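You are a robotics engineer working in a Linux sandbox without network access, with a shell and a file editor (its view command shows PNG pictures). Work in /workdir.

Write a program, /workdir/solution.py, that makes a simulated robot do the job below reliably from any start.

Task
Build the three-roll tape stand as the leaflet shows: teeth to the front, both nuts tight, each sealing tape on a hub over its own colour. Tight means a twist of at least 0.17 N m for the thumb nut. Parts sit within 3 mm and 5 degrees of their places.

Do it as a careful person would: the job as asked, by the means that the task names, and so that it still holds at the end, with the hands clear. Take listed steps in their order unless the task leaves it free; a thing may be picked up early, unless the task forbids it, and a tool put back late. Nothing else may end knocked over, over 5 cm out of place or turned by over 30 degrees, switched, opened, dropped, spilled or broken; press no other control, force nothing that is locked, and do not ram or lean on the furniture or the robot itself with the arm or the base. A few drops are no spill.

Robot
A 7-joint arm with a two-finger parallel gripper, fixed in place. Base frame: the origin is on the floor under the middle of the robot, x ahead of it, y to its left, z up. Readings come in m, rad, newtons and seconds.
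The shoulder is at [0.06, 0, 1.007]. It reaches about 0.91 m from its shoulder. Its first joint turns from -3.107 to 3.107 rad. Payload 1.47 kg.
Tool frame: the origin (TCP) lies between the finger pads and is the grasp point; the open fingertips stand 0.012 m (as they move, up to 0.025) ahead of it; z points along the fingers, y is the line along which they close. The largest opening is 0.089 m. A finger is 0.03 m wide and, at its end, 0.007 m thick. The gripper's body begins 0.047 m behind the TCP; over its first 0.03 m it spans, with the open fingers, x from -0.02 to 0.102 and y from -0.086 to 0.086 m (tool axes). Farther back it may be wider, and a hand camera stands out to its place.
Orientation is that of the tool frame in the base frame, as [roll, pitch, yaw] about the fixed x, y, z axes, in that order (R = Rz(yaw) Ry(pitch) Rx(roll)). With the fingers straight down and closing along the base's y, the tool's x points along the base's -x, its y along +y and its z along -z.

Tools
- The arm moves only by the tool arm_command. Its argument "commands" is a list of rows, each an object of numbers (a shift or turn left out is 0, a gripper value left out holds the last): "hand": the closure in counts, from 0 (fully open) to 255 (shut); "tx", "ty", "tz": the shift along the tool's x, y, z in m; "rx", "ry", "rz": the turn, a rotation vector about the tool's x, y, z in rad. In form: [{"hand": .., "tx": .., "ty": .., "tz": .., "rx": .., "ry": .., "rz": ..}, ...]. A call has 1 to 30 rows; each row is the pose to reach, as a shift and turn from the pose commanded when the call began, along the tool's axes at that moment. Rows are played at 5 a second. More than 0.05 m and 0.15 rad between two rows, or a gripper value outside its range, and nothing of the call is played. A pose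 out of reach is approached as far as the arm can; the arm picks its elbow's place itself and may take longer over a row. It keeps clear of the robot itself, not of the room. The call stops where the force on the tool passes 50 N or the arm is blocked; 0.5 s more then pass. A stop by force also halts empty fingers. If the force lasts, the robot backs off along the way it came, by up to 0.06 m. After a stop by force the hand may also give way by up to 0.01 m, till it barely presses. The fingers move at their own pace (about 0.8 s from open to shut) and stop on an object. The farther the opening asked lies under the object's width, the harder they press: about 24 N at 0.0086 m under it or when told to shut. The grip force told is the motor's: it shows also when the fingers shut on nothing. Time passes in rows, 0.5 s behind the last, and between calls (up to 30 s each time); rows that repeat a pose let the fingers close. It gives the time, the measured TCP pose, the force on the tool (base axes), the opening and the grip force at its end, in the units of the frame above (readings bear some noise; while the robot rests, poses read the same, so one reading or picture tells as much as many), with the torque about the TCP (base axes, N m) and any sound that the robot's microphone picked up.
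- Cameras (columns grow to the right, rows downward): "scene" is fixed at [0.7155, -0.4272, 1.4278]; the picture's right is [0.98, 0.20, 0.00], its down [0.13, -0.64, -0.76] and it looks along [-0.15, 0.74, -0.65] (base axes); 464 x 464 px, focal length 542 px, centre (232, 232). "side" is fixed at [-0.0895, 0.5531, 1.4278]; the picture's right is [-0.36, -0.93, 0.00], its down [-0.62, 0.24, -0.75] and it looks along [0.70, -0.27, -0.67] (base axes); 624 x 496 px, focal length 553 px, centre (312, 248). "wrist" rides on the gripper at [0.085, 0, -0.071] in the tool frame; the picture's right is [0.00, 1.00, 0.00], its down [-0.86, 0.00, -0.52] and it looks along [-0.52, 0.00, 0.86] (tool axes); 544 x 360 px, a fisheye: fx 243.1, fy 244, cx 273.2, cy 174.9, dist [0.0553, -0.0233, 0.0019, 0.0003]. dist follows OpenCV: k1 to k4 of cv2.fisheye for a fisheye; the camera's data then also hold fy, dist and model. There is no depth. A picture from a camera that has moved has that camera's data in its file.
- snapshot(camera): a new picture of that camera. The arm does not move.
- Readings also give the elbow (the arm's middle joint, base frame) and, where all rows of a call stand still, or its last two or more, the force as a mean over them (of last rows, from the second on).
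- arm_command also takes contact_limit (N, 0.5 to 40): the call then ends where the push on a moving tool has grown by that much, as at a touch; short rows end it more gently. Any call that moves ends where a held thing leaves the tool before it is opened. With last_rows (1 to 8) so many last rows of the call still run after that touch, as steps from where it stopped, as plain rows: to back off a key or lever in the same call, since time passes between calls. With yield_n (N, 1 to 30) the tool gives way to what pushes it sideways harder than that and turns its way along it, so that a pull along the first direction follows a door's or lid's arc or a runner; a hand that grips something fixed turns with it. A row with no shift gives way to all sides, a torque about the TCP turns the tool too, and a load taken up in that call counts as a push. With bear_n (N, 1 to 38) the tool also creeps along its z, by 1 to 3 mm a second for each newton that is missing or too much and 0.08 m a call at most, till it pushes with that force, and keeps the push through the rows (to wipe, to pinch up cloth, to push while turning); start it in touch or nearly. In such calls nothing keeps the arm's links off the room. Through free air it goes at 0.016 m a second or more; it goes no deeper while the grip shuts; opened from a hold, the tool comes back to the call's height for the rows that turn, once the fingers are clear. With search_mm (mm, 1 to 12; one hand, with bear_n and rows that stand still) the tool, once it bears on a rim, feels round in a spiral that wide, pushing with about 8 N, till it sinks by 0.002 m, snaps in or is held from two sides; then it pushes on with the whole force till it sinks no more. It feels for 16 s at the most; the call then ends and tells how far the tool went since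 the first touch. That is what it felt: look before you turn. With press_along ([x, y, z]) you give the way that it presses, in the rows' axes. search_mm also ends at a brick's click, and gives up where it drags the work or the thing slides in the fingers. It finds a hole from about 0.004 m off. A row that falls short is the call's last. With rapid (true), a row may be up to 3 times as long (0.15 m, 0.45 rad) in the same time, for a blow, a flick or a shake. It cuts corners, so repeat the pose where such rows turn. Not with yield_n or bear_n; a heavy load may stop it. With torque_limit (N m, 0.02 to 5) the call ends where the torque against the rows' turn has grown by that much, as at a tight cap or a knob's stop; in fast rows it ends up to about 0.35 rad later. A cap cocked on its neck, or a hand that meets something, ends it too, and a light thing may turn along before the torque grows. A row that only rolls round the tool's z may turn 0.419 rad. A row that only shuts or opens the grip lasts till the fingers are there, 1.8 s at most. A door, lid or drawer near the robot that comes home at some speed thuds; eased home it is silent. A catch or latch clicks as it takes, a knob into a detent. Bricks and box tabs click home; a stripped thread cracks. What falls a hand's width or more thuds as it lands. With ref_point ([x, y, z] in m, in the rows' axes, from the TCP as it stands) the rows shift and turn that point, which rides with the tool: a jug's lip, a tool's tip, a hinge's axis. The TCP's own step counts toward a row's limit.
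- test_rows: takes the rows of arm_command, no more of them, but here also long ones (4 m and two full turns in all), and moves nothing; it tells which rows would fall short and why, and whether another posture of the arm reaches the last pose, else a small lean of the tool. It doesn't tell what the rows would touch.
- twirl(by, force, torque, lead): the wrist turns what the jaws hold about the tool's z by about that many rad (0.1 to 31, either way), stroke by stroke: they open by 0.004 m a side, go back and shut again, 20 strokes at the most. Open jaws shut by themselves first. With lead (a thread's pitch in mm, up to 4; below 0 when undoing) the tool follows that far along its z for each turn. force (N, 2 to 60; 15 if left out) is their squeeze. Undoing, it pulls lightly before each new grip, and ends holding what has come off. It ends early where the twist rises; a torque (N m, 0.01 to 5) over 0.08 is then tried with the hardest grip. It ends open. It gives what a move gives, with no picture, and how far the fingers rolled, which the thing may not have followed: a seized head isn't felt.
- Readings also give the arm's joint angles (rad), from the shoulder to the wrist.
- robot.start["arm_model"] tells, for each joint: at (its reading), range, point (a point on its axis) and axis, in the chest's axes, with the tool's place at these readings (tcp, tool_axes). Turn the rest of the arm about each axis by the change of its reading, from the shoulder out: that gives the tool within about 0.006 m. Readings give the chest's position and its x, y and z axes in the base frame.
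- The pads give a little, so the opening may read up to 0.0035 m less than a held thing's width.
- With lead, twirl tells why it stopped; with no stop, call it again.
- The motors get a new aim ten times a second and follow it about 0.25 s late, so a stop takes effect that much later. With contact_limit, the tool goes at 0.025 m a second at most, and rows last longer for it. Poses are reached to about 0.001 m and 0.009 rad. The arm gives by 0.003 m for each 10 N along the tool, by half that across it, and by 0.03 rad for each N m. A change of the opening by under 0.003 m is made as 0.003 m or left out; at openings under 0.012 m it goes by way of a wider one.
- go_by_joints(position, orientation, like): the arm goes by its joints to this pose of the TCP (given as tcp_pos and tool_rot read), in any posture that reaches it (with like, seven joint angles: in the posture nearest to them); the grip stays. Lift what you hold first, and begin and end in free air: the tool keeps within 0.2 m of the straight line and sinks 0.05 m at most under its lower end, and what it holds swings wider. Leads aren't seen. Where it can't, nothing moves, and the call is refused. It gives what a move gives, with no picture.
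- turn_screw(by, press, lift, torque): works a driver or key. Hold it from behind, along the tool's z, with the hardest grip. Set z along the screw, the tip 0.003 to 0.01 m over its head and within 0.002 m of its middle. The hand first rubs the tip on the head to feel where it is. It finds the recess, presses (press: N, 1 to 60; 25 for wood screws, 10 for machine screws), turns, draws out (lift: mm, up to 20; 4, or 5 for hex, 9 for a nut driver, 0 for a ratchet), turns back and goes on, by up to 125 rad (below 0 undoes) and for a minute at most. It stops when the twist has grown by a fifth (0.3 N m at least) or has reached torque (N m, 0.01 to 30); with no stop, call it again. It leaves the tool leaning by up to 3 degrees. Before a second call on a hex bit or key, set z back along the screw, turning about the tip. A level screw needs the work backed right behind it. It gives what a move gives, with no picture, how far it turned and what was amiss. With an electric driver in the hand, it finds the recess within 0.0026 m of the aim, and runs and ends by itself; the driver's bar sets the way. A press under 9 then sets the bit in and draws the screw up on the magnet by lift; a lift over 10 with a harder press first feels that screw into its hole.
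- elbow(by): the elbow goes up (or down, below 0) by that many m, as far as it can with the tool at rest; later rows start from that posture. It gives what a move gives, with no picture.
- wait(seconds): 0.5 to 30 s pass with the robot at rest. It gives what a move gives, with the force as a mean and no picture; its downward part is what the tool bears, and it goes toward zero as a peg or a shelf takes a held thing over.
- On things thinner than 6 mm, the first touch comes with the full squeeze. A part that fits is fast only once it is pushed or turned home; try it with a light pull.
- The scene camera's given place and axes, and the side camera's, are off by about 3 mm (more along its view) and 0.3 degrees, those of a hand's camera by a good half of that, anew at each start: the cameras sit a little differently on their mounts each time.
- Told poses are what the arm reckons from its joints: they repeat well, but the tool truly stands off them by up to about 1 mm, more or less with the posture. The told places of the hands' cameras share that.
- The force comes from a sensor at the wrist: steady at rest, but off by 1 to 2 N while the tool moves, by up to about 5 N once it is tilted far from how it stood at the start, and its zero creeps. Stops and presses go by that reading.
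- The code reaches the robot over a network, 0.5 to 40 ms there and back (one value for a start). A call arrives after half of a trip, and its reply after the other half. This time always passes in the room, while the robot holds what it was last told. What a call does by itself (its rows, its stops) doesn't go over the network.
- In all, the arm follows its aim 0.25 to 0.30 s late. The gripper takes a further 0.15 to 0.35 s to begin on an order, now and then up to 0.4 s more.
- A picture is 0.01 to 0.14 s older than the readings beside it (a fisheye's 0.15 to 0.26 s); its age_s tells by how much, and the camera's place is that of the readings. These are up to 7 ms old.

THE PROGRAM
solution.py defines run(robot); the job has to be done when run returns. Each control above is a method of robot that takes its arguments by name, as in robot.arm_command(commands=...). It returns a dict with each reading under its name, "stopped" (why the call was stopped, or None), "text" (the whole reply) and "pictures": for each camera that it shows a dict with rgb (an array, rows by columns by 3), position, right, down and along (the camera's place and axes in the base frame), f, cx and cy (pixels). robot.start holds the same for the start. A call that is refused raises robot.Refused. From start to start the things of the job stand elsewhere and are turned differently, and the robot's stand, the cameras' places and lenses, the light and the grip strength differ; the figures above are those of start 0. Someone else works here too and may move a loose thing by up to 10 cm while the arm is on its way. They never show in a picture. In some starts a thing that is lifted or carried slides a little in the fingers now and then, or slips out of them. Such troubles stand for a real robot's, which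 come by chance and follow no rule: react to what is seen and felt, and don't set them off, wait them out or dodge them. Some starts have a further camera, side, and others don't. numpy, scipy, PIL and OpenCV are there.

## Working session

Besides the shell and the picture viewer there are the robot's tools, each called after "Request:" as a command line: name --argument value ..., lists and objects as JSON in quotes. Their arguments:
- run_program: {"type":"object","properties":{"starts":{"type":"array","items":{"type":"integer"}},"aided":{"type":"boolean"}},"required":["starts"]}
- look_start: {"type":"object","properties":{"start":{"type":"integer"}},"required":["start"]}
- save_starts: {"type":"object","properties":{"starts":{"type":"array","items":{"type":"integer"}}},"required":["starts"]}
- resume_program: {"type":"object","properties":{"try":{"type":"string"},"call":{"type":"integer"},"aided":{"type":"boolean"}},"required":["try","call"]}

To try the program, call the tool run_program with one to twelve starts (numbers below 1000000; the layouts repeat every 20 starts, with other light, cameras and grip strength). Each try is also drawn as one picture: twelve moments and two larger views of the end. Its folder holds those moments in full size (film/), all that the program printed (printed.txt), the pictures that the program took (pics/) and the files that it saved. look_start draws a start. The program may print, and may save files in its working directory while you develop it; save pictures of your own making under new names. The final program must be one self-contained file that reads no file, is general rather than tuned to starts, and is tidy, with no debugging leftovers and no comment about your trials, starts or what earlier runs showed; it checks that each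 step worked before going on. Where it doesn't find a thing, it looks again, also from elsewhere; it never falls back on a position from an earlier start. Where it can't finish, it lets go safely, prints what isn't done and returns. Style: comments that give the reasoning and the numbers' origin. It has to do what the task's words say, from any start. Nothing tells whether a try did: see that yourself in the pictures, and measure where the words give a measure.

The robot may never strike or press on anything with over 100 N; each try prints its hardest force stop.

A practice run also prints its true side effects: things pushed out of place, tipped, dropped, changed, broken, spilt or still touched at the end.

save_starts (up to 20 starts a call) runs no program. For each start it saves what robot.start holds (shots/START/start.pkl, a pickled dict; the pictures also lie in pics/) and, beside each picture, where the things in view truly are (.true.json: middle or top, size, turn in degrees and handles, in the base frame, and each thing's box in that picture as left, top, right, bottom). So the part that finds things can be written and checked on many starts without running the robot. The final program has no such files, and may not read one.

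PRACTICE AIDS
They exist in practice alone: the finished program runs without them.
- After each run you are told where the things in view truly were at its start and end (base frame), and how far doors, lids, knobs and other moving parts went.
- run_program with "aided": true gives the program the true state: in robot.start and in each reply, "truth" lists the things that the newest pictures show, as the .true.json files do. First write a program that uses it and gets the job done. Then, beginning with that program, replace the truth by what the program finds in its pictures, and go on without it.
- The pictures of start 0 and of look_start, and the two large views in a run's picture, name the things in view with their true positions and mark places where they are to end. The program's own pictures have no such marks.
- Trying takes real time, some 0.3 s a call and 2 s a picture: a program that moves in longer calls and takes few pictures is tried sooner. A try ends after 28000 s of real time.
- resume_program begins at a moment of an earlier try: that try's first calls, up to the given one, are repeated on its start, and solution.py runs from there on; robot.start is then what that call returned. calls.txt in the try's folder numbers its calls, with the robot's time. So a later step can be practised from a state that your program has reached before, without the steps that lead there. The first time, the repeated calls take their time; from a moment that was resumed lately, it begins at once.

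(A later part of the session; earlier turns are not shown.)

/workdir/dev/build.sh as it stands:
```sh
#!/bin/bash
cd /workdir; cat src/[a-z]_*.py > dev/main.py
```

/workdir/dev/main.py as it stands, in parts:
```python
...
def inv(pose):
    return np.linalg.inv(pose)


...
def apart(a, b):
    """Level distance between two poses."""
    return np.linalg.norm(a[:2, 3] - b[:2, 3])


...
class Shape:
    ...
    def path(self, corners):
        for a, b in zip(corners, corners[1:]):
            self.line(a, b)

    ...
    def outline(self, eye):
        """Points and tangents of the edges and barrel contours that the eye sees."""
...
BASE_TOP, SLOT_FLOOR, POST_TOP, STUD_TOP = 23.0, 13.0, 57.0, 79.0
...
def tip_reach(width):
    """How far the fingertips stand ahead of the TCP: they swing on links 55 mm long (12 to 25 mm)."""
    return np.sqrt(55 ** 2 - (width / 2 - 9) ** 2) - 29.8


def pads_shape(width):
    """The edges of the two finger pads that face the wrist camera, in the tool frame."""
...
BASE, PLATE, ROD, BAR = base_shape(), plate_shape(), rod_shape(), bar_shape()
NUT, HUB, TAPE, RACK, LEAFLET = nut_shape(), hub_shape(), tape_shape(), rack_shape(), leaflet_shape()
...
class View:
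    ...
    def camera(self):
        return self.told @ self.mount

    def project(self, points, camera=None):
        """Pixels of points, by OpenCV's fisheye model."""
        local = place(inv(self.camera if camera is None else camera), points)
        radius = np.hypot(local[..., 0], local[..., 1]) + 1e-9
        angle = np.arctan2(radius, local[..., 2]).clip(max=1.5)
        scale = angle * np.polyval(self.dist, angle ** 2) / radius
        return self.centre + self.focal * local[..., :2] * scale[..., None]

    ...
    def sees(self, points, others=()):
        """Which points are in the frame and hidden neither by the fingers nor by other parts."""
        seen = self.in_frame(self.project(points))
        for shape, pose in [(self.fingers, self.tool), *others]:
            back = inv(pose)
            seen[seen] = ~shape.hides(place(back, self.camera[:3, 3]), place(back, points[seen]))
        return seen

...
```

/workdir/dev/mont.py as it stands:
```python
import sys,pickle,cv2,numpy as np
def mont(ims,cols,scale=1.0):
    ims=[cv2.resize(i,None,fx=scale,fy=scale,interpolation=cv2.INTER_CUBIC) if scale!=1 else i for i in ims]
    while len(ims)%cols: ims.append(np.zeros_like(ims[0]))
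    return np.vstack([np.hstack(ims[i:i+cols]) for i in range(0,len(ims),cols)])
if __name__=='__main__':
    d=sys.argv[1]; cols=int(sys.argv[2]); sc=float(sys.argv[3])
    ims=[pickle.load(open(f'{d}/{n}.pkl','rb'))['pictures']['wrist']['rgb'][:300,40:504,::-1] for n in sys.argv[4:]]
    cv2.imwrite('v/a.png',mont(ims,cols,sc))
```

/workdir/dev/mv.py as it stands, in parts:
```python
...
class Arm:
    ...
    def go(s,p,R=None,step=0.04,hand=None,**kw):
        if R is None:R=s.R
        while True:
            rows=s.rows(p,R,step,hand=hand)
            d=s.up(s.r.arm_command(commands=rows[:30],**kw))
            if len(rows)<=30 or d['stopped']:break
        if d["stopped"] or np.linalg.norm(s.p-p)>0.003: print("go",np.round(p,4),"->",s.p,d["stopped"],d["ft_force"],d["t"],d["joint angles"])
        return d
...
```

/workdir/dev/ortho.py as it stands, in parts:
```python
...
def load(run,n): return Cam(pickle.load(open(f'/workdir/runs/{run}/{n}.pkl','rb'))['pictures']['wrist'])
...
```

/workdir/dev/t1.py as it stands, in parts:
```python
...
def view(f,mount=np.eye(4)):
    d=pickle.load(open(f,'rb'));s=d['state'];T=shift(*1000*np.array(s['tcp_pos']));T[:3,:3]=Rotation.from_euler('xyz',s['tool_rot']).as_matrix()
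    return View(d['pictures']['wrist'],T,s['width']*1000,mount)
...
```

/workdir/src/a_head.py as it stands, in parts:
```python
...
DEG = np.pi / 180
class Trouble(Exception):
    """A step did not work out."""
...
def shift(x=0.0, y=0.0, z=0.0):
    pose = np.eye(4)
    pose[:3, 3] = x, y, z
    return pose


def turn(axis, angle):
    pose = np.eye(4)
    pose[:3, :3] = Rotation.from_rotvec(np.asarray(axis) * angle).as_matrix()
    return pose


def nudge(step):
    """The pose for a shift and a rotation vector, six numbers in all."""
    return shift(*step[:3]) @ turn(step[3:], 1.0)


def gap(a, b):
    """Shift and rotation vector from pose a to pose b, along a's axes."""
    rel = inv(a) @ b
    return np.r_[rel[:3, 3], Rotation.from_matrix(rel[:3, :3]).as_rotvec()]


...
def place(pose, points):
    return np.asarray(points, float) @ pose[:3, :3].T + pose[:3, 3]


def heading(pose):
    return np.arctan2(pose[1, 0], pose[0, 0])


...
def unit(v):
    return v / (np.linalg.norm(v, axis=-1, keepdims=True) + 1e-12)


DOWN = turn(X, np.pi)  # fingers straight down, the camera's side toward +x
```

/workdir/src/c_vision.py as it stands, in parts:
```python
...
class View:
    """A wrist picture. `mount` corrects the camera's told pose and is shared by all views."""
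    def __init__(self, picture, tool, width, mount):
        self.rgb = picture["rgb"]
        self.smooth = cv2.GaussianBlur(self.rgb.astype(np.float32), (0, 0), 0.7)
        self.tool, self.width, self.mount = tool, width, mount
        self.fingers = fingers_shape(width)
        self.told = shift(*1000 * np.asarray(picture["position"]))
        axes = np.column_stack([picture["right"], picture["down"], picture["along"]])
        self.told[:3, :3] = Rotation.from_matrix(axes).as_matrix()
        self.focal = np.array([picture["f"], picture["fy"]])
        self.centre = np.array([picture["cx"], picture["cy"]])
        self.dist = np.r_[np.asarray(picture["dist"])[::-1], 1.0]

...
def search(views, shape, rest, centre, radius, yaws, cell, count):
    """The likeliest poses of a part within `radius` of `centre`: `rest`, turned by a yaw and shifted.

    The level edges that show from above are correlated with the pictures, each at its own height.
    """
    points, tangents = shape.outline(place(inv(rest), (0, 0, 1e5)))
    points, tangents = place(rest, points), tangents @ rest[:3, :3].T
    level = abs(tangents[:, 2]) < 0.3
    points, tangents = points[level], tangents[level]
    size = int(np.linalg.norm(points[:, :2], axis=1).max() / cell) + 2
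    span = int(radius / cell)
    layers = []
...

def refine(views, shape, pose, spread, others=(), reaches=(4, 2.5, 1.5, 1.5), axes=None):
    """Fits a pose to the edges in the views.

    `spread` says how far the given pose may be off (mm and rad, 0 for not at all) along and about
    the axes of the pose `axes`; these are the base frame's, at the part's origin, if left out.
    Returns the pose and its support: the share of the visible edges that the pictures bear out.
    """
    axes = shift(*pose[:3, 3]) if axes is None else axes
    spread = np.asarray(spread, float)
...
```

View /workdir/v/a.png

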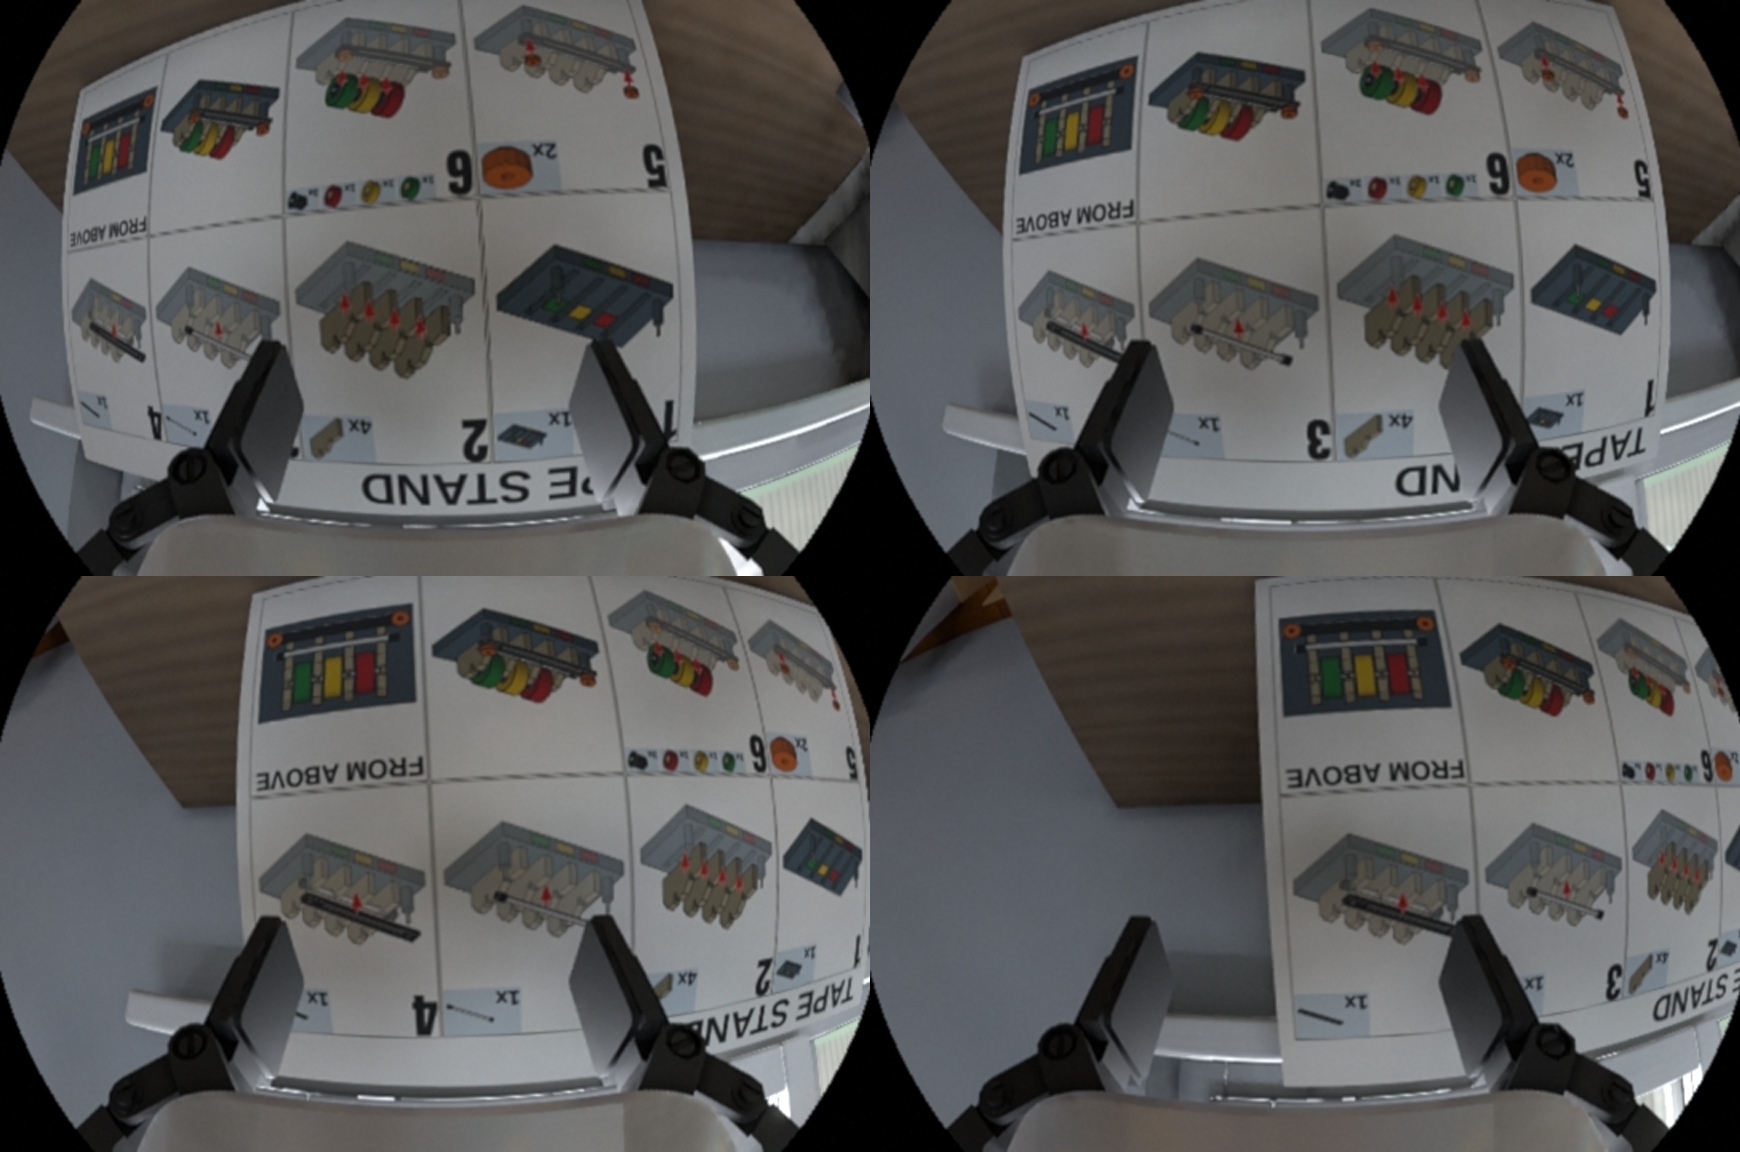

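```bash
cd /workdir && cat > src/d_arm.py <<'E'

# ---------------------------------------------------------------- the arm

class Arm:
    """The robot's controls in mm, and a model of its joints to choose postures by."""

    def __init__(self, robot):
        self.robot = robot
        model = robot.start["arm_model"]
        chest = frame(1000 * np.array(robot.start["chest position"]), robot.start["chest axes"])
        self.at, self.limits = np.array(model["at"]), np.array(model["range"])
        self.pivots = place(chest, 1000 * np.array(model["point"]))
        self.axes = unit(np.array(model["axis"])) @ chest[:3, :3].T
        self.modelled = chest @ frame(1000 * np.array(model["tcp"]), model["tool_axes"])
        self.shoulder = self.pivots[0]
        self.mount = np.eye(4)
        self.read(robot.start)

    def read(self, reply):
        self.pose = shift(*1000 * np.array(reply["tcp_pos"]))
        self.pose[:3, :3] = Rotation.from_euler("xyz", reply["tool_rot"]).as_matrix()
        self.aim = self.pose
        self.width = 1000 * reply["width"]
        self.force, self.torque = np.array(reply["ft_force"]), np.array(reply["wrist_torque"])
        self.joints = np.array(reply["joint angles"])
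        self.stopped = reply["stopped"]
        return reply

    def reckon(self, joints):
        """The tool's pose at these joint angles, and how each joint shifts and turns it."""
        pose, axes, pivots = np.eye(4), [], []
        for angle, pivot, axis in zip(joints - self.at, self.pivots, self.axes):
            axes.append(pose[:3, :3] @ axis)
            pivots.append(place(pose, pivot))
            pose = pose @ shift(*pivot) @ turn(axis, angle) @ shift(*-pivot)
        pose = pose @ self.modelled
        return pose, np.hstack([np.cross(axes, pose[:3, 3] - pivots), axes]).T

    def solve(self, goal, joints):
        """Joint angles near the given ones that reach the goal; the third, the elbow's swivel, stays."""
        scale = np.repeat((1 / 300, 1), 3)  # a turn counts as its sweep at a forearm's length
        for _ in range(25):
            pose, slopes = self.reckon(joints)
            miss = (gap(pose, goal).reshape(2, 3) @ pose[:3, :3].T).ravel() * scale
            if np.linalg.norm(miss) < 2e-3:
                return (joints + np.pi) % (2 * np.pi) - np.pi
            slopes = slopes * scale[:, None] * (1, 1, 0, 1, 1, 1, 1)
            step = slopes.T @ np.linalg.solve(slopes @ slopes.T + 1e-3 * np.eye(6), miss)
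            joints = joints + step / max(1, abs(step).max() / 0.6)
        return None

    def strain(self, joints):
        """Grows near the joints' ends, as the elbow leaves its place on top, and as the wrist straightens."""
        if joints is None:
            return np.inf
        room = np.minimum(joints - self.limits[:, 0], self.limits[:, 1] - joints)
        if room.min() < 0.1:
            return np.inf
        return (12 * ((0.7 - room).clip(0) ** 2).sum() + joints[2] ** 2 + 0.1 * joints[4] ** 2
                + 6 * max(0.5 - abs(joints[5]), 0) ** 2)

    def posture(self, goal, then=()):
        """The easiest joint angles at the goal, from which the poses `then` follow; and their strain."""
        azimuth = np.arctan2(*(goal[:2, 3] - self.shoulder[:2])[::-1])
        roll = azimuth - heading(goal)
        best, least = None, np.inf
        for swivel, twist in itertools.product((0, -0.5, 0.5, -1.0, 1.0), (0, -1.5, 1.5)):
            if swivel ** 2 > least or (twist and goal[2, 2] < -0.8):
                continue
            chain = [self.solve(goal, np.array([azimuth - swivel / 2, 0.2, swivel, 1.3, twist, 1.0, roll]))]
            for pose in then:
                if chain[-1] is not None:
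                    joints = self.solve(pose, chain[-1])
                    chain.append(joints if joints is None or abs(joints - chain[-1]).max() < 2 else None)
            strain = max(map(self.strain, chain))
            if strain < least:
                best, least = chain[0], strain
        return best, least

    def travel(self, goal, then=()):
        """Goes by the joints through free air, in stages that keep within 20 mm of the straight line."""
        end, _ = self.posture(goal, then)
        if end is None:
            raise Trouble("a pose is out of reach")
        start, origin = self.joints, self.pose[:3, 3]
        stray = np.linalg.norm(self.reckon((start + end) / 2)[0][:3, 3] - (origin + goal[:3, 3]) / 2)
        stages = int(np.sqrt(stray / 20)) + 1
        for share in np.arange(1, stages + 1) / stages:
            like = start + share * (end - start)
            stage = goal.copy() if share == 1 else self.reckon(like)[0]
            stage[:3, 3] = origin + share * (goal[:3, 3] - origin)
            self.read(self.robot.go_by_joints(
                position=(stage[:3, 3] / 1000).tolist(), like=like.tolist(),
                orientation=Rotation.from_matrix(stage[:3, :3]).as_euler("xyz").tolist()))
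            if self.stopped:
                raise Trouble(f"the arm was stopped on its way: {self.stopped}")

    def play(self, poses, opening=None, **options):
        """Plays one row for each pose."""
        rows = []
        for pose in poses:
            step = gap(self.aim, pose) / np.repeat((1000, 1), 3)
            rows.append(dict(zip(("tx", "ty", "tz", "rx", "ry", "rz"), step.round(4).tolist())))
            if opening is not None:
                rows[-1]["hand"] = round(np.clip(255 * (1 - opening / 89.5), 0, 255))
        reply = self.read(self.robot.arm_command(commands=rows, **options))
        # Rows count from the pose commanded, which the motors only meet to 1 mm and 0.009 rad.
        off = gap(poses[-1], self.pose)
        if not self.stopped and np.linalg.norm(off[:3]) < 1.5 and np.linalg.norm(off[3:]) < 0.012:
            self.aim = poses[-1]
        return reply

    def line(self, goal, pace):
        step = gap(self.aim, goal)
        n = int(max(np.linalg.norm(step[:3]) / pace, np.linalg.norm(step[3:]) / 0.1)) + 1
        return [self.aim @ nudge(step * k / n) for k in range(1, n + 1)]

    def move(self, goal, pace=25.0, opening=None):
        """Goes straight to the goal through free air, `pace` mm a row."""
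        poses = self.line(goal, pace) + [goal]
        for first in range(0, len(poses), 30):
            self.play(poses[first:first + 30], opening)
            if self.stopped:
                raise Trouble(f"the arm was stopped: {self.stopped}")

    def feel(self, goal, limit=4.0):
        """Goes slowly toward the goal till something pushes back. Returns the mm that were left."""
        poses = self.line(goal, 3.0) + [goal]
        for first in range(0, len(poses), 30):
            self.play(poses[first:first + 30], contact_limit=limit)
            if self.stopped:
                break
        return np.linalg.norm(goal[:3, 3] - self.pose[:3, 3])

    def jaws(self, opening):
        self.play([self.aim], opening)

    def look(self):
        """A picture is up to 0.26 s old, so the arm first rests."""
        aim = self.aim
        self.read(self.robot.wait(seconds=0.5))
        self.aim = aim
        return View(self.robot.snapshot(camera="wrist")["pictures"]["wrist"], self.pose, self.width, self.mount)
E
python3 - <<'E'
import re
p='/workdir/src/a_head.py';s=open(p).read()
s=s.replace('''    pose[:3, :3] = Rotation.from_rotvec(np.asarray(axis) * angle).as_matrix()
    return pose
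''','''    pose[:3, :3] = cv2.Rodrigues(np.asarray(axis, float) * angle)[0]
    return pose


def frame(origin, axes):
    pose = shift(*origin)
    pose[:3, :3] = Rotation.from_matrix(np.transpose(axes)).as_matrix()
    return pose
''')
open(p,'w').write(s)
p='/workdir/src/c_vision.py';s=open(p).read()
s=s.replace('''        self.told = shift(*1000 * np.asarray(picture["position"]))
        axes = np.column_stack([picture["right"], picture["down"], picture["along"]])
        self.told[:3, :3] = Rotation.from_matrix(axes).as_matrix()
''','''        self.told = frame(1000 * np.array(picture["position"]), [picture[k] for k in ("right", "down", "along")])
''')
open(p,'w').write(s)
E
dev/build.sh; cat > dev/t3.py <<'E'
from main import *
import pickle,time
class R: pass
r=R(); r.start=pickle.load(open('../shots/0/start.pkl','rb'))
a=Arm(r)
print(gap(a.reckon(a.joints)[0],a.pose).round(3))
for x,y in ((330,0),(630,270),(870,118)):
  for yaw in (0,90,150,180):
    for tilt in (0,65):
        az=np.arctan2(y,x-60)
        g=shift(x,y,800)@turn(Z,az+yaw*DEG)@DOWN@turn(Y,tilt*DEG)
        t=time.time();q,s=a.posture(g);print(x,y,yaw,tilt,None if q is None else q.round(2),round(s,2),'%.2f'%(time.time()-t), g[:3,2].round(2))
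E
cd dev && python3 t3.py
```

```text
[-0.286  0.8   -0.314 -0.     0.001 -0.001]
330 0 0 0 [ 0.   -0.34  0.    2.94 -0.    0.54  0.  ] 2.8 0.01 [ 0. -0. -1.]
330 0 0 65 None inf 0.04 [ 0.91 -0.   -0.42]
330 0 90 0 [ 0.   -0.34  0.    2.94 -0.    0.54 -1.57] 2.8 0.01 [ 0. -0. -1.]
330 0 90 65 [-1.71  0.54  1.    2.58  0.47  1.07 -2.57] 1.76 0.03 [ 0.    0.91 -0.42]
330 0 150 0 [ 0.42 -0.38 -0.5   2.93 -0.33  0.57 -2.39] 2.97 0.01 [ 0.  0. -1.]
330 0 150 65 [-1.18  0.94  1.    2.04 -0.23  1.65 -2.43] 1.08 0.03 [-0.78  0.45 -0.42]
330 0 180 0 [ 0.84 -0.54 -1.    2.9  -0.73  0.69 -2.62] 4.24 0.01 [ 0.  0. -1.]
330 0 180 65 [-0.89  0.98  1.    1.93 -0.44  1.86 -2.59] 1.66 0.02 [-0.91  0.   -0.42]
630 270 0 0 [ 0.44  0.73  0.    1.49 -0.    0.93  0.  ] 0.0 0.00 [ 0. -0. -1.]
630 270 0 65 [ 0.44  0.84  0.    2.17  0.   -1.   -0.  ] 0.02 0.01 [ 0.82  0.39 -0.42]
630 270 90 0 [ 0.44  0.73  0.    1.49 -0.    0.93 -1.57] 0.0 0.00 [ 0.  0. -1.]
630 270 90 65 [ 0.1   1.11  0.    1.09  1.02  1.56 -2.28] 0.1 0.00 [-0.39  0.82 -0.42]
630 270 150 0 [ 0.07  0.8   0.5   1.47 -0.43  0.98 -2.38] 0.27 0.00 [ 0.  0. -1.]
630 270 150 65 None inf 0.09 [-0.9   0.07 -0.42]
630 270 180 0 [-0.22  1.03  1.    1.43 -0.9   1.18 -2.68] 2.34 0.01 [-0.  0. -1.]
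630 270 180 65 None inf 0.09 [-0.82 -0.39 -0.42]
870 118 0 0 None inf 0.03 [ 0. -0. -1.]
870 118 0 65 [ 0.14  1.21  0.    1.28  0.   -0.48 -0.  ] 0.0 0.01 [ 0.9   0.13 -0.42]
870 118 90 0 None inf 0.03 [ 0.  0. -1.]
870 118 90 65 None inf 0.09 [-0.13  0.9  -0.42]
870 118 150 0 None inf 0.03 [ 0.  0. -1.]
870 118 150 65 None inf 0.09 [-0.84  0.34 -0.42]
870 118 180 0 None inf 0.03 [-0.  0. -1.]
870 118 180 65 None inf 0.09 [-0.9  -0.13 -0.42]
```

```bash
cd /workdir && cat > dev/lay.py <<'E'
import json,glob,numpy as np
def things(s):
    T={}
    for f in glob.glob(f'/workdir/shots/{s}/pics/*.true.json'):
        for t in json.load(open(f))['things']: T[t['name'],tuple(t['centre'])]=t
    return list(T.values())
if __name__=='__main__':
  for s in range(20):
    T=things(s);o=[]
    for n in ('tape stand base','cheek plate','guide rod','tear bar','thumb nut','roll hub','sealing tape'):
        L=[t for t in T if t['name']==n]
        r=[np.hypot(t['centre'][0]-.06,t['centre'][1])*1000 for t in L];az=np.mean([np.degrees(np.arctan2(t['centre'][1],t['centre'][0]-.06)) for t in L])
        o.append(f"{n.split()[-1]}{len(L)} {min(r):.0f}-{max(r):.0f}@{az:.0f}"+(f"y{(L[0]['yaw']-az+180)%360-180:.0f}" if n in('tape stand base','cheek plate','tear bar','sealing tape') else ''))
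    print(s,' '.join(o))
E
python3 dev/lay.py 2>&1 | cut -c1-220
```

```text
0 base1 628-628@25y93 plate4 659-663@53y-89 rod1 511-511@55 bar1 461-461@56y-95 nut2 409-546@19 hub3 604-762@10 tape3 648-796@5y-56
1 base1 583-583@36y113 plate4 622-666@60y-113 rod1 493-493@67 bar1 447-447@69y-110 nut2 378-450@33 hub3 524-687@17 tape3 563-717@11y-59
2 base1 621-621@33y-75 plate4 626-656@57y-106 rod1 463-463@56 bar1 414-414@58y-105 nut2 467-517@29 hub3 567-714@17 tape3 616-754@12y-50
3 base1 472-472@-20y5 plate4 478-500@14y-103 rod1 312-312@21 bar1 266-266@25y-116 nut2 307-311@-35 hub3 454-574@-45 tape3 517-626@-50y-36
4 base1 683-683@44y-167 plate4 714-734@64y-101 rod1 581-581@66 bar1 538-538@69y-119 nut2 510-656@40 hub3 570-731@21 tape3 612-764@15y-57
5 base1 579-579@32y-24 plate4 598-602@56y-91 rod1 446-446@61 bar1 405-405@64y-123 nut2 391-430@21 hub3 606-753@12 tape3 655-793@7y-50
6 base1 535-535@31y-72 plate4 575-600@56y-104 rod1 412-412@61 bar1 378-378@66y-139 nut2 357-420@32 hub3 472-616@10 tape3 525-658@4y-48
7 base1 585-585@31y101 plate4 593-634@57y-113 rod1 463-463@59 bar1 416-416@61y-107 nut2 386-457@27 hub3 529-680@12 tape3 576-718@7y-52
8 base1 687-687@23y134 plate4 617-631@48y-97 rod1 487-487@46 bar1 437-437@47y-97 nut2 491-507@24 hub3 654-808@7 tape3 698-844@2y-54
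9 base1 622-622@39y-153 plate4 688-705@61y-99 rod1 528-528@71 bar1 481-481@72y-111 nut2 435-471@36 hub3 584-751@23 tape3 620-779@17y-62
10 base1 469-469@38y-77 plate4 548-572@62y-103 rod1 444-444@75 bar1 397-397@77y-109 nut2 319-378@26 hub3 423-568@14 tape3 476-608@8y-47
11 base1 488-488@-23y151 plate4 480-517@5y-109 rod1 305-305@18 bar1 258-258@21y-107 nut2 256-339@-22 hub3 486-626@-42 tape3 541-670@-48y-45
12 base1 528-528@34y125 plate4 548-588@63y-112 rod1 443-443@70 bar1 401-401@73y-122 nut2 324-399@35 hub3 445-600@9 tape3 492-635@3y-53
13 base1 595-595@36y8 plate4 605-622@61y-81 rod1 483-483@70 bar1 438-438@72y-114 nut2 450-454@42 hub3 517-676@14 tape3 560-710@8y-56
14 base1 558-558@24y-79 plate4 596-601@48y-86 rod1 455-455@55 bar1 409-409@57y-111 nut2 438-494@9 hub3 593-744@12 tape3 639-783@6y-52
15 base1 581-581@36y25 plate4 610-621@58y-84 rod1 481-481@64 bar1 435-435@67y-113 nut2 361-377@33 hub3 519-693@19 tape3 545-713@12y-69
16 base1 493-493@41y-80 plate4 584-615@62y-107 rod1 460-460@72 bar1 420-420@75y-126 nut2 335-373@34 hub3 457-609@15 tape3 505-646@8y-51
17 base1 548-548@32y-71 plate4 569-609@59y-111 rod1 443-443@66 bar1 397-397@68y-110 nut2 374-441@29 hub3 537-698@14 tape3 577-730@8y-58
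18 base1 484-484@-24y53 plate4 474-479@9y-88 rod1 334-334@17 bar1 289-289@21y-116 nut2 308-317@-37 hub3 499-608@-48 tape3 565-663@-52y-33
19 base1 603-603@34y-98 plate4 667-670@61y-90 rod1 517-517@66 bar1 468-468@67y-97 nut2 433-471@30 hub3 595-765@19 tape3 624-789@13y-66
```

```bash
cd /workdir && python3 - <<'E'
p='/workdir/src/c_vision.py';s=open(p).read()
i=s.index('def refine(')
s=s[:i]+'''def adjust(misses, weights, amounts, reach):
    """One robust Gauss-Newton step; the amounts are in units of their own uncertainty.

    Returns the new amounts and the support: the share of the visible edges that the pictures bear out.
    """
    now, ones = misses(amounts), np.eye(len(amounts))
    slopes = np.column_stack([(misses(amounts + 1e-3 * e) - now) / 1e-3 for e in ones])
    step = np.zeros(len(amounts))
    for _ in range(6):
        # Cauchy weights; neighbouring samples err alike, so each counts as good to a pixel only.
        trust = weights / (1 + ((now + slopes @ step) / (0.3 * reach)) ** 2)
        step = -np.linalg.solve(slopes.T @ (slopes * trust[:, None]) + ones, slopes.T @ (now * trust) + amounts)
    return amounts + step, np.mean(weights * np.exp(-((now + slopes @ step) / 0.9) ** 2))


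def refine(views, shape, pose, spread, others=(), reaches=(4, 2.5, 1.5, 1.5), axes=None):
    """Fits a pose to the edges in the views, and returns it with its support.

    `spread` says how far the given pose may be off (mm and rad, 0 for not at all) along and about
    the axes of the pose `axes`; these are the base frame's, at the part's origin, if left out.
    """
    axes = shift(*pose[:3, 3]) if axes is None else axes
    spread = np.asarray(spread, float)
    free = np.eye(6)[spread > 0] * spread
    amounts, support = np.zeros(len(free)), 0.0

    def moved(by):
        return axes @ nudge(by @ free) @ inv(axes) @ pose

    def misses(by):
        return np.concatenate([view.misses(moved(by), match) for view, match in zip(views, matches)])

    for reach in reaches:
        matches = [view.match(shape, moved(amounts), reach, others) for view in views]
        weights = np.concatenate([match[3] for match in matches])
        if len(weights) < 15:
            return pose, 0.0
        amounts, support = adjust(misses, weights, amounts, reach)
    return moved(amounts), support


def calibrate(views, base):
    """Finds how the camera truly sits on the gripper from views of the base and of the finger pads.

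    Sets the views' shared mount, and returns the base's pose and its support.
    """
    mount = views[0].mount
    seen = [refine([view], BASE, base, (5, 5, 3, 0.01, 0.01, 0.03), reaches=(7, 5, 3, 2, 1.5))[0] for view in views]
    on_base = [view.match(BASE, pose, 1.5) for view, pose in zip(views, seen)]
    # The mount is good to 2 mm and 0.004 rad, and each told tool pose to about 0.4 mm and 0.001 rad.
    spread = np.repeat([(2, 0.004), (10, 0.05)] + [(0.4, 0.001)] * len(views), 3, axis=1)
    spread[1, 3:5] = 0  # the desk is level
    amounts = np.zeros(spread.size)

    def unpack(by):
        return [nudge(step) for step in by.reshape(-1, 6) * spread]

    def misses(by):
        seat, moved, *errors = unpack(by)
        return np.concatenate(
            [view.misses(base @ moved, match, view.tool @ error @ inv(view.tool) @ view.told @ seat)
             for view, match, error in zip(views, on_base, errors)]
            + [view.misses(view.tool, match, view.told @ seat) for view, match in zip(views, on_pads)])

    for reach in (8, 5, 3, 2, 1.5, 1.5):
        on_pads = [view.match(pads_shape(view.width), view.tool, reach) for view in views]
        weights = np.concatenate([match[3] for match in on_base + on_pads])
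        amounts, support = adjust(misses, weights, amounts, reach)
        mount[:] = unpack(amounts)[0]
    return base @ unpack(amounts)[1], support
'''
open(p,'w').write(s)
E
dev/build.sh
cat > dev/rec.py <<'E'
"""Development recorder: keeps every view and every fit of a run."""
import sys,pickle,json
sys.path.insert(0,'/workdir/dev')
import numpy as np
import main as M
LOG={'views':[],'fits':[]}
def install(robot):
    init=M.View.__init__
    def vinit(s,picture,tool,width,mount):
        init(s,picture,tool,width,mount); s.n=len(LOG['views'])
        LOG['views'].append(dict(picture=picture,tool=tool.copy(),width=width,mount=mount.copy()))
    M.View.__init__=vinit
    ref=M.refine
    def refine(views,shape,pose,*a,**k):
        p,q=ref(views,shape,pose,*a,**k)
        LOG['fits'].append(dict(views=[v.n for v in views],shape=shape.name,before=pose.copy(),after=p.copy(),support=q,mount=views[0].mount.copy()))
        return p,q
    M.refine=refine
def save(): pickle.dump(LOG,open('log.pkl','wb'))
def truth_parts(start):
    from lay import things
    return things(start%20)
def which_layout(robot):
    for s in range(20):
        d=pickle.load(open(f'/workdir/shots/{s}/start.pkl','rb'))
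        if np.allclose(d['pictures']['scene']['position'],robot.start['pictures']['scene']['position'],atol=0.015): return s
def tpose(t,dz=0):
    return M.shift(t['centre'][0]*1000,t['centre'][1]*1000,t['foot_top_z'][0]*1000+dz)@M.turn(M.Z,t['yaw']*M.DEG)
E
cat > solution.py <<'E'
import sys
sys.path.insert(0,'/workdir/dev')
import rec,main
from main import *
np.set_printoptions(precision=2,suppress=True,linewidth=200)
def run(robot):
    rec.install(robot)
    try:
        a=Arm(robot);T=robot.start['truth']
        base=rec.tpose([t for t in T if t['name']=='tape stand base'][0])
        az=np.arctan2(base[1,3],base[0,3]-60);views=[]
        for yaw,tilt,dist,op in ((-100,10,200,89),(0,40,230,54),(100,10,200,25),(0,10,180,89),(50,31,160,40),(-50,31,160,70)):
            R=turn(Z,az+yaw*DEG)@DOWN@turn(Y,tilt*DEG)
            g=shift(*base[:3,3])@shift(z=30)@R@shift(*-(np.array([85,0,-71])+dist*np.array([-.52,0,.855])))
            try: a.travel(g)
            except Trouble as e: print(e);continue
            a.jaws(op);views.append(a.look());print(gap(g,a.pose)*[1,1,1,1e3,1e3,1e3],a.joints,a.width,robot.wait(seconds=.5)['t'])
        base,q=calibrate(views,base);print(base[:3,3],heading(base)/DEG,q,gap(np.eye(4),a.mount)*[1,1,1,1e3,1e3,1e3])
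        gs=[base@turn(Z,k*np.pi/2)@shift(z=SLOT_FLOOR+2+tip_reach(30))@DOWN for k in (1,-1)]
        g=min(gs,key=lambda g:a.posture(g)[1])
        a.travel(shift(z=80)@g);a.jaws(35);v=a.look();base2,q=main.refine([v],BASE,base,(3,3,1,0,0,.02));print(gap(base,base2),q)
        g=base2@inv(base)@g
        a.move(shift(z=20)@g);a.look();print(a.feel(shift(z=-5)@g),a.force,a.width,a.pose[2,3]-tip_reach(a.width)-base[2,3])
        a.move(shift(z=1.5)@a.pose);a.jaws(0);print(a.width,a.force)
        a.move(shift(z=6)@a.aim,2);a.look();print('lifted',a.force,a.torque,a.width)
        a.move(shift(*(-70*np.array([np.cos(az),np.sin(az),0])))@a.aim@turn(Z,35*DEG),10);a.look();print(a.force,a.torque,a.width)
        print(a.feel(shift(z=-8)@a.aim),a.force);a.jaws(35);a.move(shift(z=100)@a.aim);a.look()
    finally: rec.save()
E
```

```text
(no output)
```

Request:
run_program --starts '[8]' --aided true

```text
start 8: the program ran to its end; ended at 79 s after 62 calls; force stops 0; side effects: none; picture: runs/008_start8/film.png
truly, at the start (base frame, m): tape stand base middle [0.693, 0.268, 0.769], turned 157.0 degrees; cheek plate middle [0.439, 0.504, 0.764], turned -49.0 degrees; cheek plate middle [0.463, 0.477, 0.764], turned -49.0 degrees; cheek plate middle [0.487, 0.45, 0.764], turned 131.0 degrees; cheek plate middle [0.51, 0.422, 0.764], turned -49.0 degrees; sealing tape middle [0.829, 0.03, 0.767], turned -52.0 degrees; roll hub middle [0.713, 0.033, 0.756], turned -52.0 degrees; sealing tape middle [0.9, 0.085, 0.767], turned -52.0 degrees; roll hub middle [0.784, 0.088, 0.756], turned -52.0 degrees; sealing tape middle [0.758, -0.025, 0.767], turned -52.0 degrees; roll hub middle [0.855, 0.143, 0.756], turned -52.0 degrees; guide rod middle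 [0.395, 0.353, 0.75], turned -50.0 degrees; tear bar middle [0.357, 0.321, 0.754], turned -50.0 degrees; thumb nut middle [0.5, 0.219, 0.737], turned -22.0 degrees; thumb nut middle [0.534, 0.179, 0.737], turned 141.0 degrees; roll holder middle [0.812, 0.052, 0.742], turned -52.0 degrees
truly, at the end (base frame, m): tape stand base middle [0.631, 0.24, 0.769], turned 123.0 degrees; cheek plate middle [0.439, 0.504, 0.764], turned -49.0 degrees; cheek plate middle [0.463, 0.477, 0.764], turned -49.0 degrees; cheek plate middle [0.487, 0.45, 0.764], turned 131.0 degrees; cheek plate middle [0.51, 0.422, 0.764], turned -49.0 degrees; sealing tape middle [0.829, 0.03, 0.767], turned -52.0 degrees; roll hub middle [0.713, 0.033, 0.756], turned -52.0 degrees; sealing tape middle [0.9, 0.085, 0.767], turned -52.0 degrees; roll hub middle [0.784, 0.088, 0.756], turned -52.0 degrees; sealing tape middle [0.758, -0.025, 0.767], turned -52.0 degrees; roll hub middle [0.855, 0.143, 0.756], turned -52.0 degrees; guide rod middle [0.395, 0.353, 0.75], turned -50.0 degrees; tear bar middle [0.357, 0.321, 0.754], turned -50.0 degrees; thumb nut middle [0.5, 0.219, 0.737], turned -22.0 degrees; thumb nut middle [0.534, 0.179, 0.737], turned 141.0 degrees; roll holder middle [0.812, 0.052, 0.742], turned -52.0 degrees
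[ 0.09 -0.29 -0.21  0.55 -0.53 -0.82] [ 0.46  0.96 -0.01  0.9  -0.17  1.32  1.84] 88.7 11.0
[ 0.56  0.21  0.33  2.59 -0.13 -4.98] [ 0.69  0.58 -0.53  1.67 -2.16 -0.39  2.25] 54.0 21.1
[ 0.27 -0.13  0.13  1.14 -0.53 -3.12] [ 0.33  0.96  0.04  0.91  0.15  1.32 -1.84] 24.8 32.4
[-0.35  0.17  0.07  1.85  1.47 -1.48] [ 0.4   0.72 -0.    1.42  0.01  0.82 -0.01] 88.5 39.1
[ 0.09 -0.   -0.21  2.03  3.95 -0.72] [ 0.26  0.68  0.    1.63  0.77  0.68 -1.59] 39.300000000000004 45.3
[-0.52  0.31 -0.23 -0.99  2.95 -1.  ] [ 0.56  0.68 -0.02  1.63 -0.76  0.67  1.59] 69.3 53.8
[692.62 267.64 728.38] 157.37797831205168 0.7195222787963282 [-0.97  0.38  0.51  1.5   4.11  4.22]
[ 0.23 -0.    0.14  0.    0.    0.  ] 0.7322408733533453
5.846488396240951 [ 0.  -0.1  0.4] 35.2 16.194989061190654
29.3 [-1.8  0.9 -0.1]
lifted [  2.5   3.1 -10. ] [ 0.07 -0.04 -0.03] 29.3
[ 3.8  0.2 -7.7] [-0.1  -0.02  0.02] 29.3
8.102468759581997 [-0.6 -0.5 -0.2]
```

```bash
cd /workdir/dev && cat > show.py <<'E'
from main import *
import pickle,sys,glob
from mont import mont
np.set_printoptions(precision=2,suppress=True,linewidth=200)
SH={s.name:s for s in (BASE,PLATE,ROD,BAR,NUT,HUB,TAPE,RACK,LEAFLET)}
def load(run):
    return pickle.load(open(glob.glob(f'/workdir/runs/{run}*/log.pkl')[0],'rb'))
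def getview(L,i,mount=None):
    d=L['views'][i];return View(d['picture'],d['tool'],d['width'],d['mount'].copy() if mount is None else mount)
def draw(v,items,sc=2,box=(40,0,504,312),gain=1.0):
    im=cv2.resize((v.rgb[:,:,::-1]*gain).clip(0,255).astype(np.uint8),None,fx=sc,fy=sc,interpolation=cv2.INTER_CUBIC)
    for sh,p,col in items:
        P,_=sh.outline(place(inv(p),v.camera[:3,3]));P=place(p,P)
        if sh.name!='pads':P=P[v.sees(P)]
        for u in v.project(P): cv2.circle(im,tuple((((u+.5)*sc-.5)*8).astype(int).tolist()),8 if sc>2 else 6,col,-1,cv2.LINE_AA,3)
    x0,y0,x1,y1=[int(b*sc) for b in box];return im[y0:y1,x0:x1]
def byview(L,i,sc=2,box=(40,0,504,312),gain=1.3,only_last=True):
    F=[f for f in L['fits'] if i in f['views']]
    v=getview(L,i,F[-1]['mount'] if F else None)
    if only_last:
        G=[]
        for f in F: G=[g for g in G if g['shape']!=f['shape'] or apart(g['after'],f['after'])>10]+[f]
        F=G
    im=np.ascontiguousarray(draw(v,[(SH[f['shape']],f['after'],(0,255,255) if f['shape']=='base' else (0,255,0)) for f in F if f['shape'] in SH],sc,box,gain))
    cv2.putText(im,f"{i} "+' '.join('%.2f'%f['support'] for f in F)[:60],(5,18),0,.55,(255,255,255),2);return im
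if __name__=='__main__':
    L=load(sys.argv[1]);cols=int(sys.argv[2]);sc=float(sys.argv[3])
    cv2.imwrite('/workdir/v/a.png',mont([byview(L,int(i),sc) for i in sys.argv[4:]],cols))
E
cat > t4.py <<'E'
from show import *
L=load('008');m=np.eye(4);V=[getview(L,i,m) for i in range(6)]
b,q=calibrate(V,shift(693,268,730)@turn(Z,157*DEG))
cv2.imwrite('../v/a.png',mont([draw(v,[(BASE,b,(0,255,255)),(pads_shape(v.width),v.tool,(0,255,0))],2.4,(110,40,440,312),1.5) for v in V[:4]],2))
E
python3 t4.py
```

```text
(no output)
```

View /workdir/v/a.png

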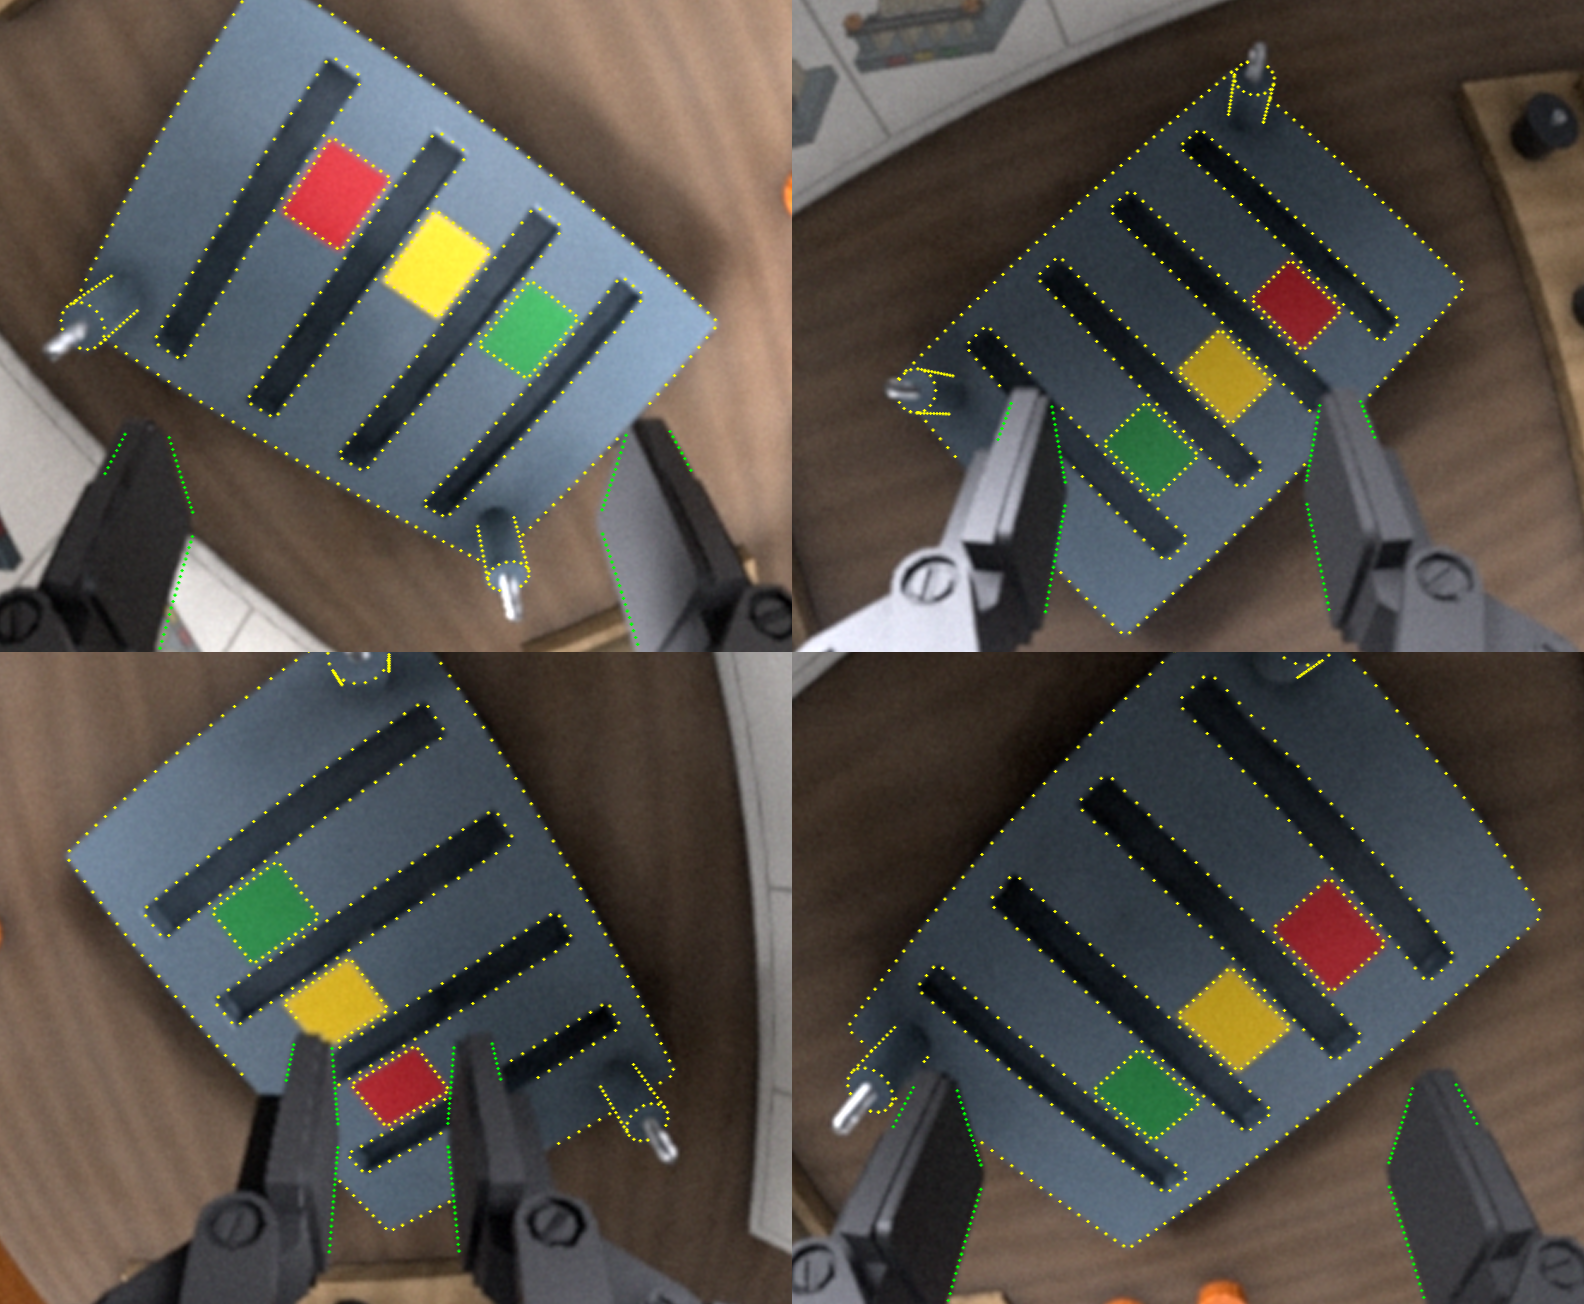

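```bash
cd /workdir && cat > solution.py <<'E'
import sys
sys.path.insert(0,'/workdir/dev')
import rec,main
from main import *
np.set_printoptions(precision=2,suppress=True,linewidth=200)
def run(robot):
    rec.install(robot)
    try:
        a=Arm(robot);T=robot.start['truth']
        base=rec.tpose([t for t in T if t['name']=='tape stand base'][0])
        az=np.arctan2(base[1,3],base[0,3]-60);views=[]
        for yaw,tilt,dist,op in ((-120,10,190,89),(-50,31,170,70),(0,0,180,54),(50,31,170,40),(120,10,190,25),(0,20,230,12)):
            R=turn(Z,az+yaw*DEG)@DOWN@turn(Y,tilt*DEG)
            g=shift(*base[:3,3])@shift(z=30)@R@shift(*-(np.array([85,0,-71])+dist*np.array([-.52,0,.855])))
            try: a.travel(g)
            except Trouble as e: print(e);continue
            a.jaws(op);views.append(a.look())
        base,q=calibrate(views,base);print(base[:3,3],heading(base)/DEG,q,gap(np.eye(4),a.mount)*[1,1,1,1e3,1e3,1e3])
        rec.LOG['base']=base
        gs=[base@turn(Z,k*np.pi/2)@shift(z=tip_reach(35))@DOWN for k in (1,-1)]
        g=min(gs,key=lambda g:a.posture(g)[1])
        a.travel(shift(z=120)@g);a.jaws(35)
        for name,x,y,z in (('floor',0,0,13),('top',21,0,23),('desk',0,100,0),('stud',88-21,-50,79)):
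            p=base@shift(x,y,z)@inv(base)@g
            a.move(shift(z=100-z)@p);a.move(shift(z=8)@p);a.feel(shift(z=-5)@p,3);r=[a.pose[2,3]-730,a.force[2]]
            for k in range(2):
                a.move(shift(z=-1)@a.aim);a.look();r+=[a.pose[2,3]-730,a.force[2]]
            print(name,np.array(r),a.width,tip_reach(a.width));a.move(shift(z=100-z)@p)
    finally: rec.save()
E
```

```text
(no output)
```

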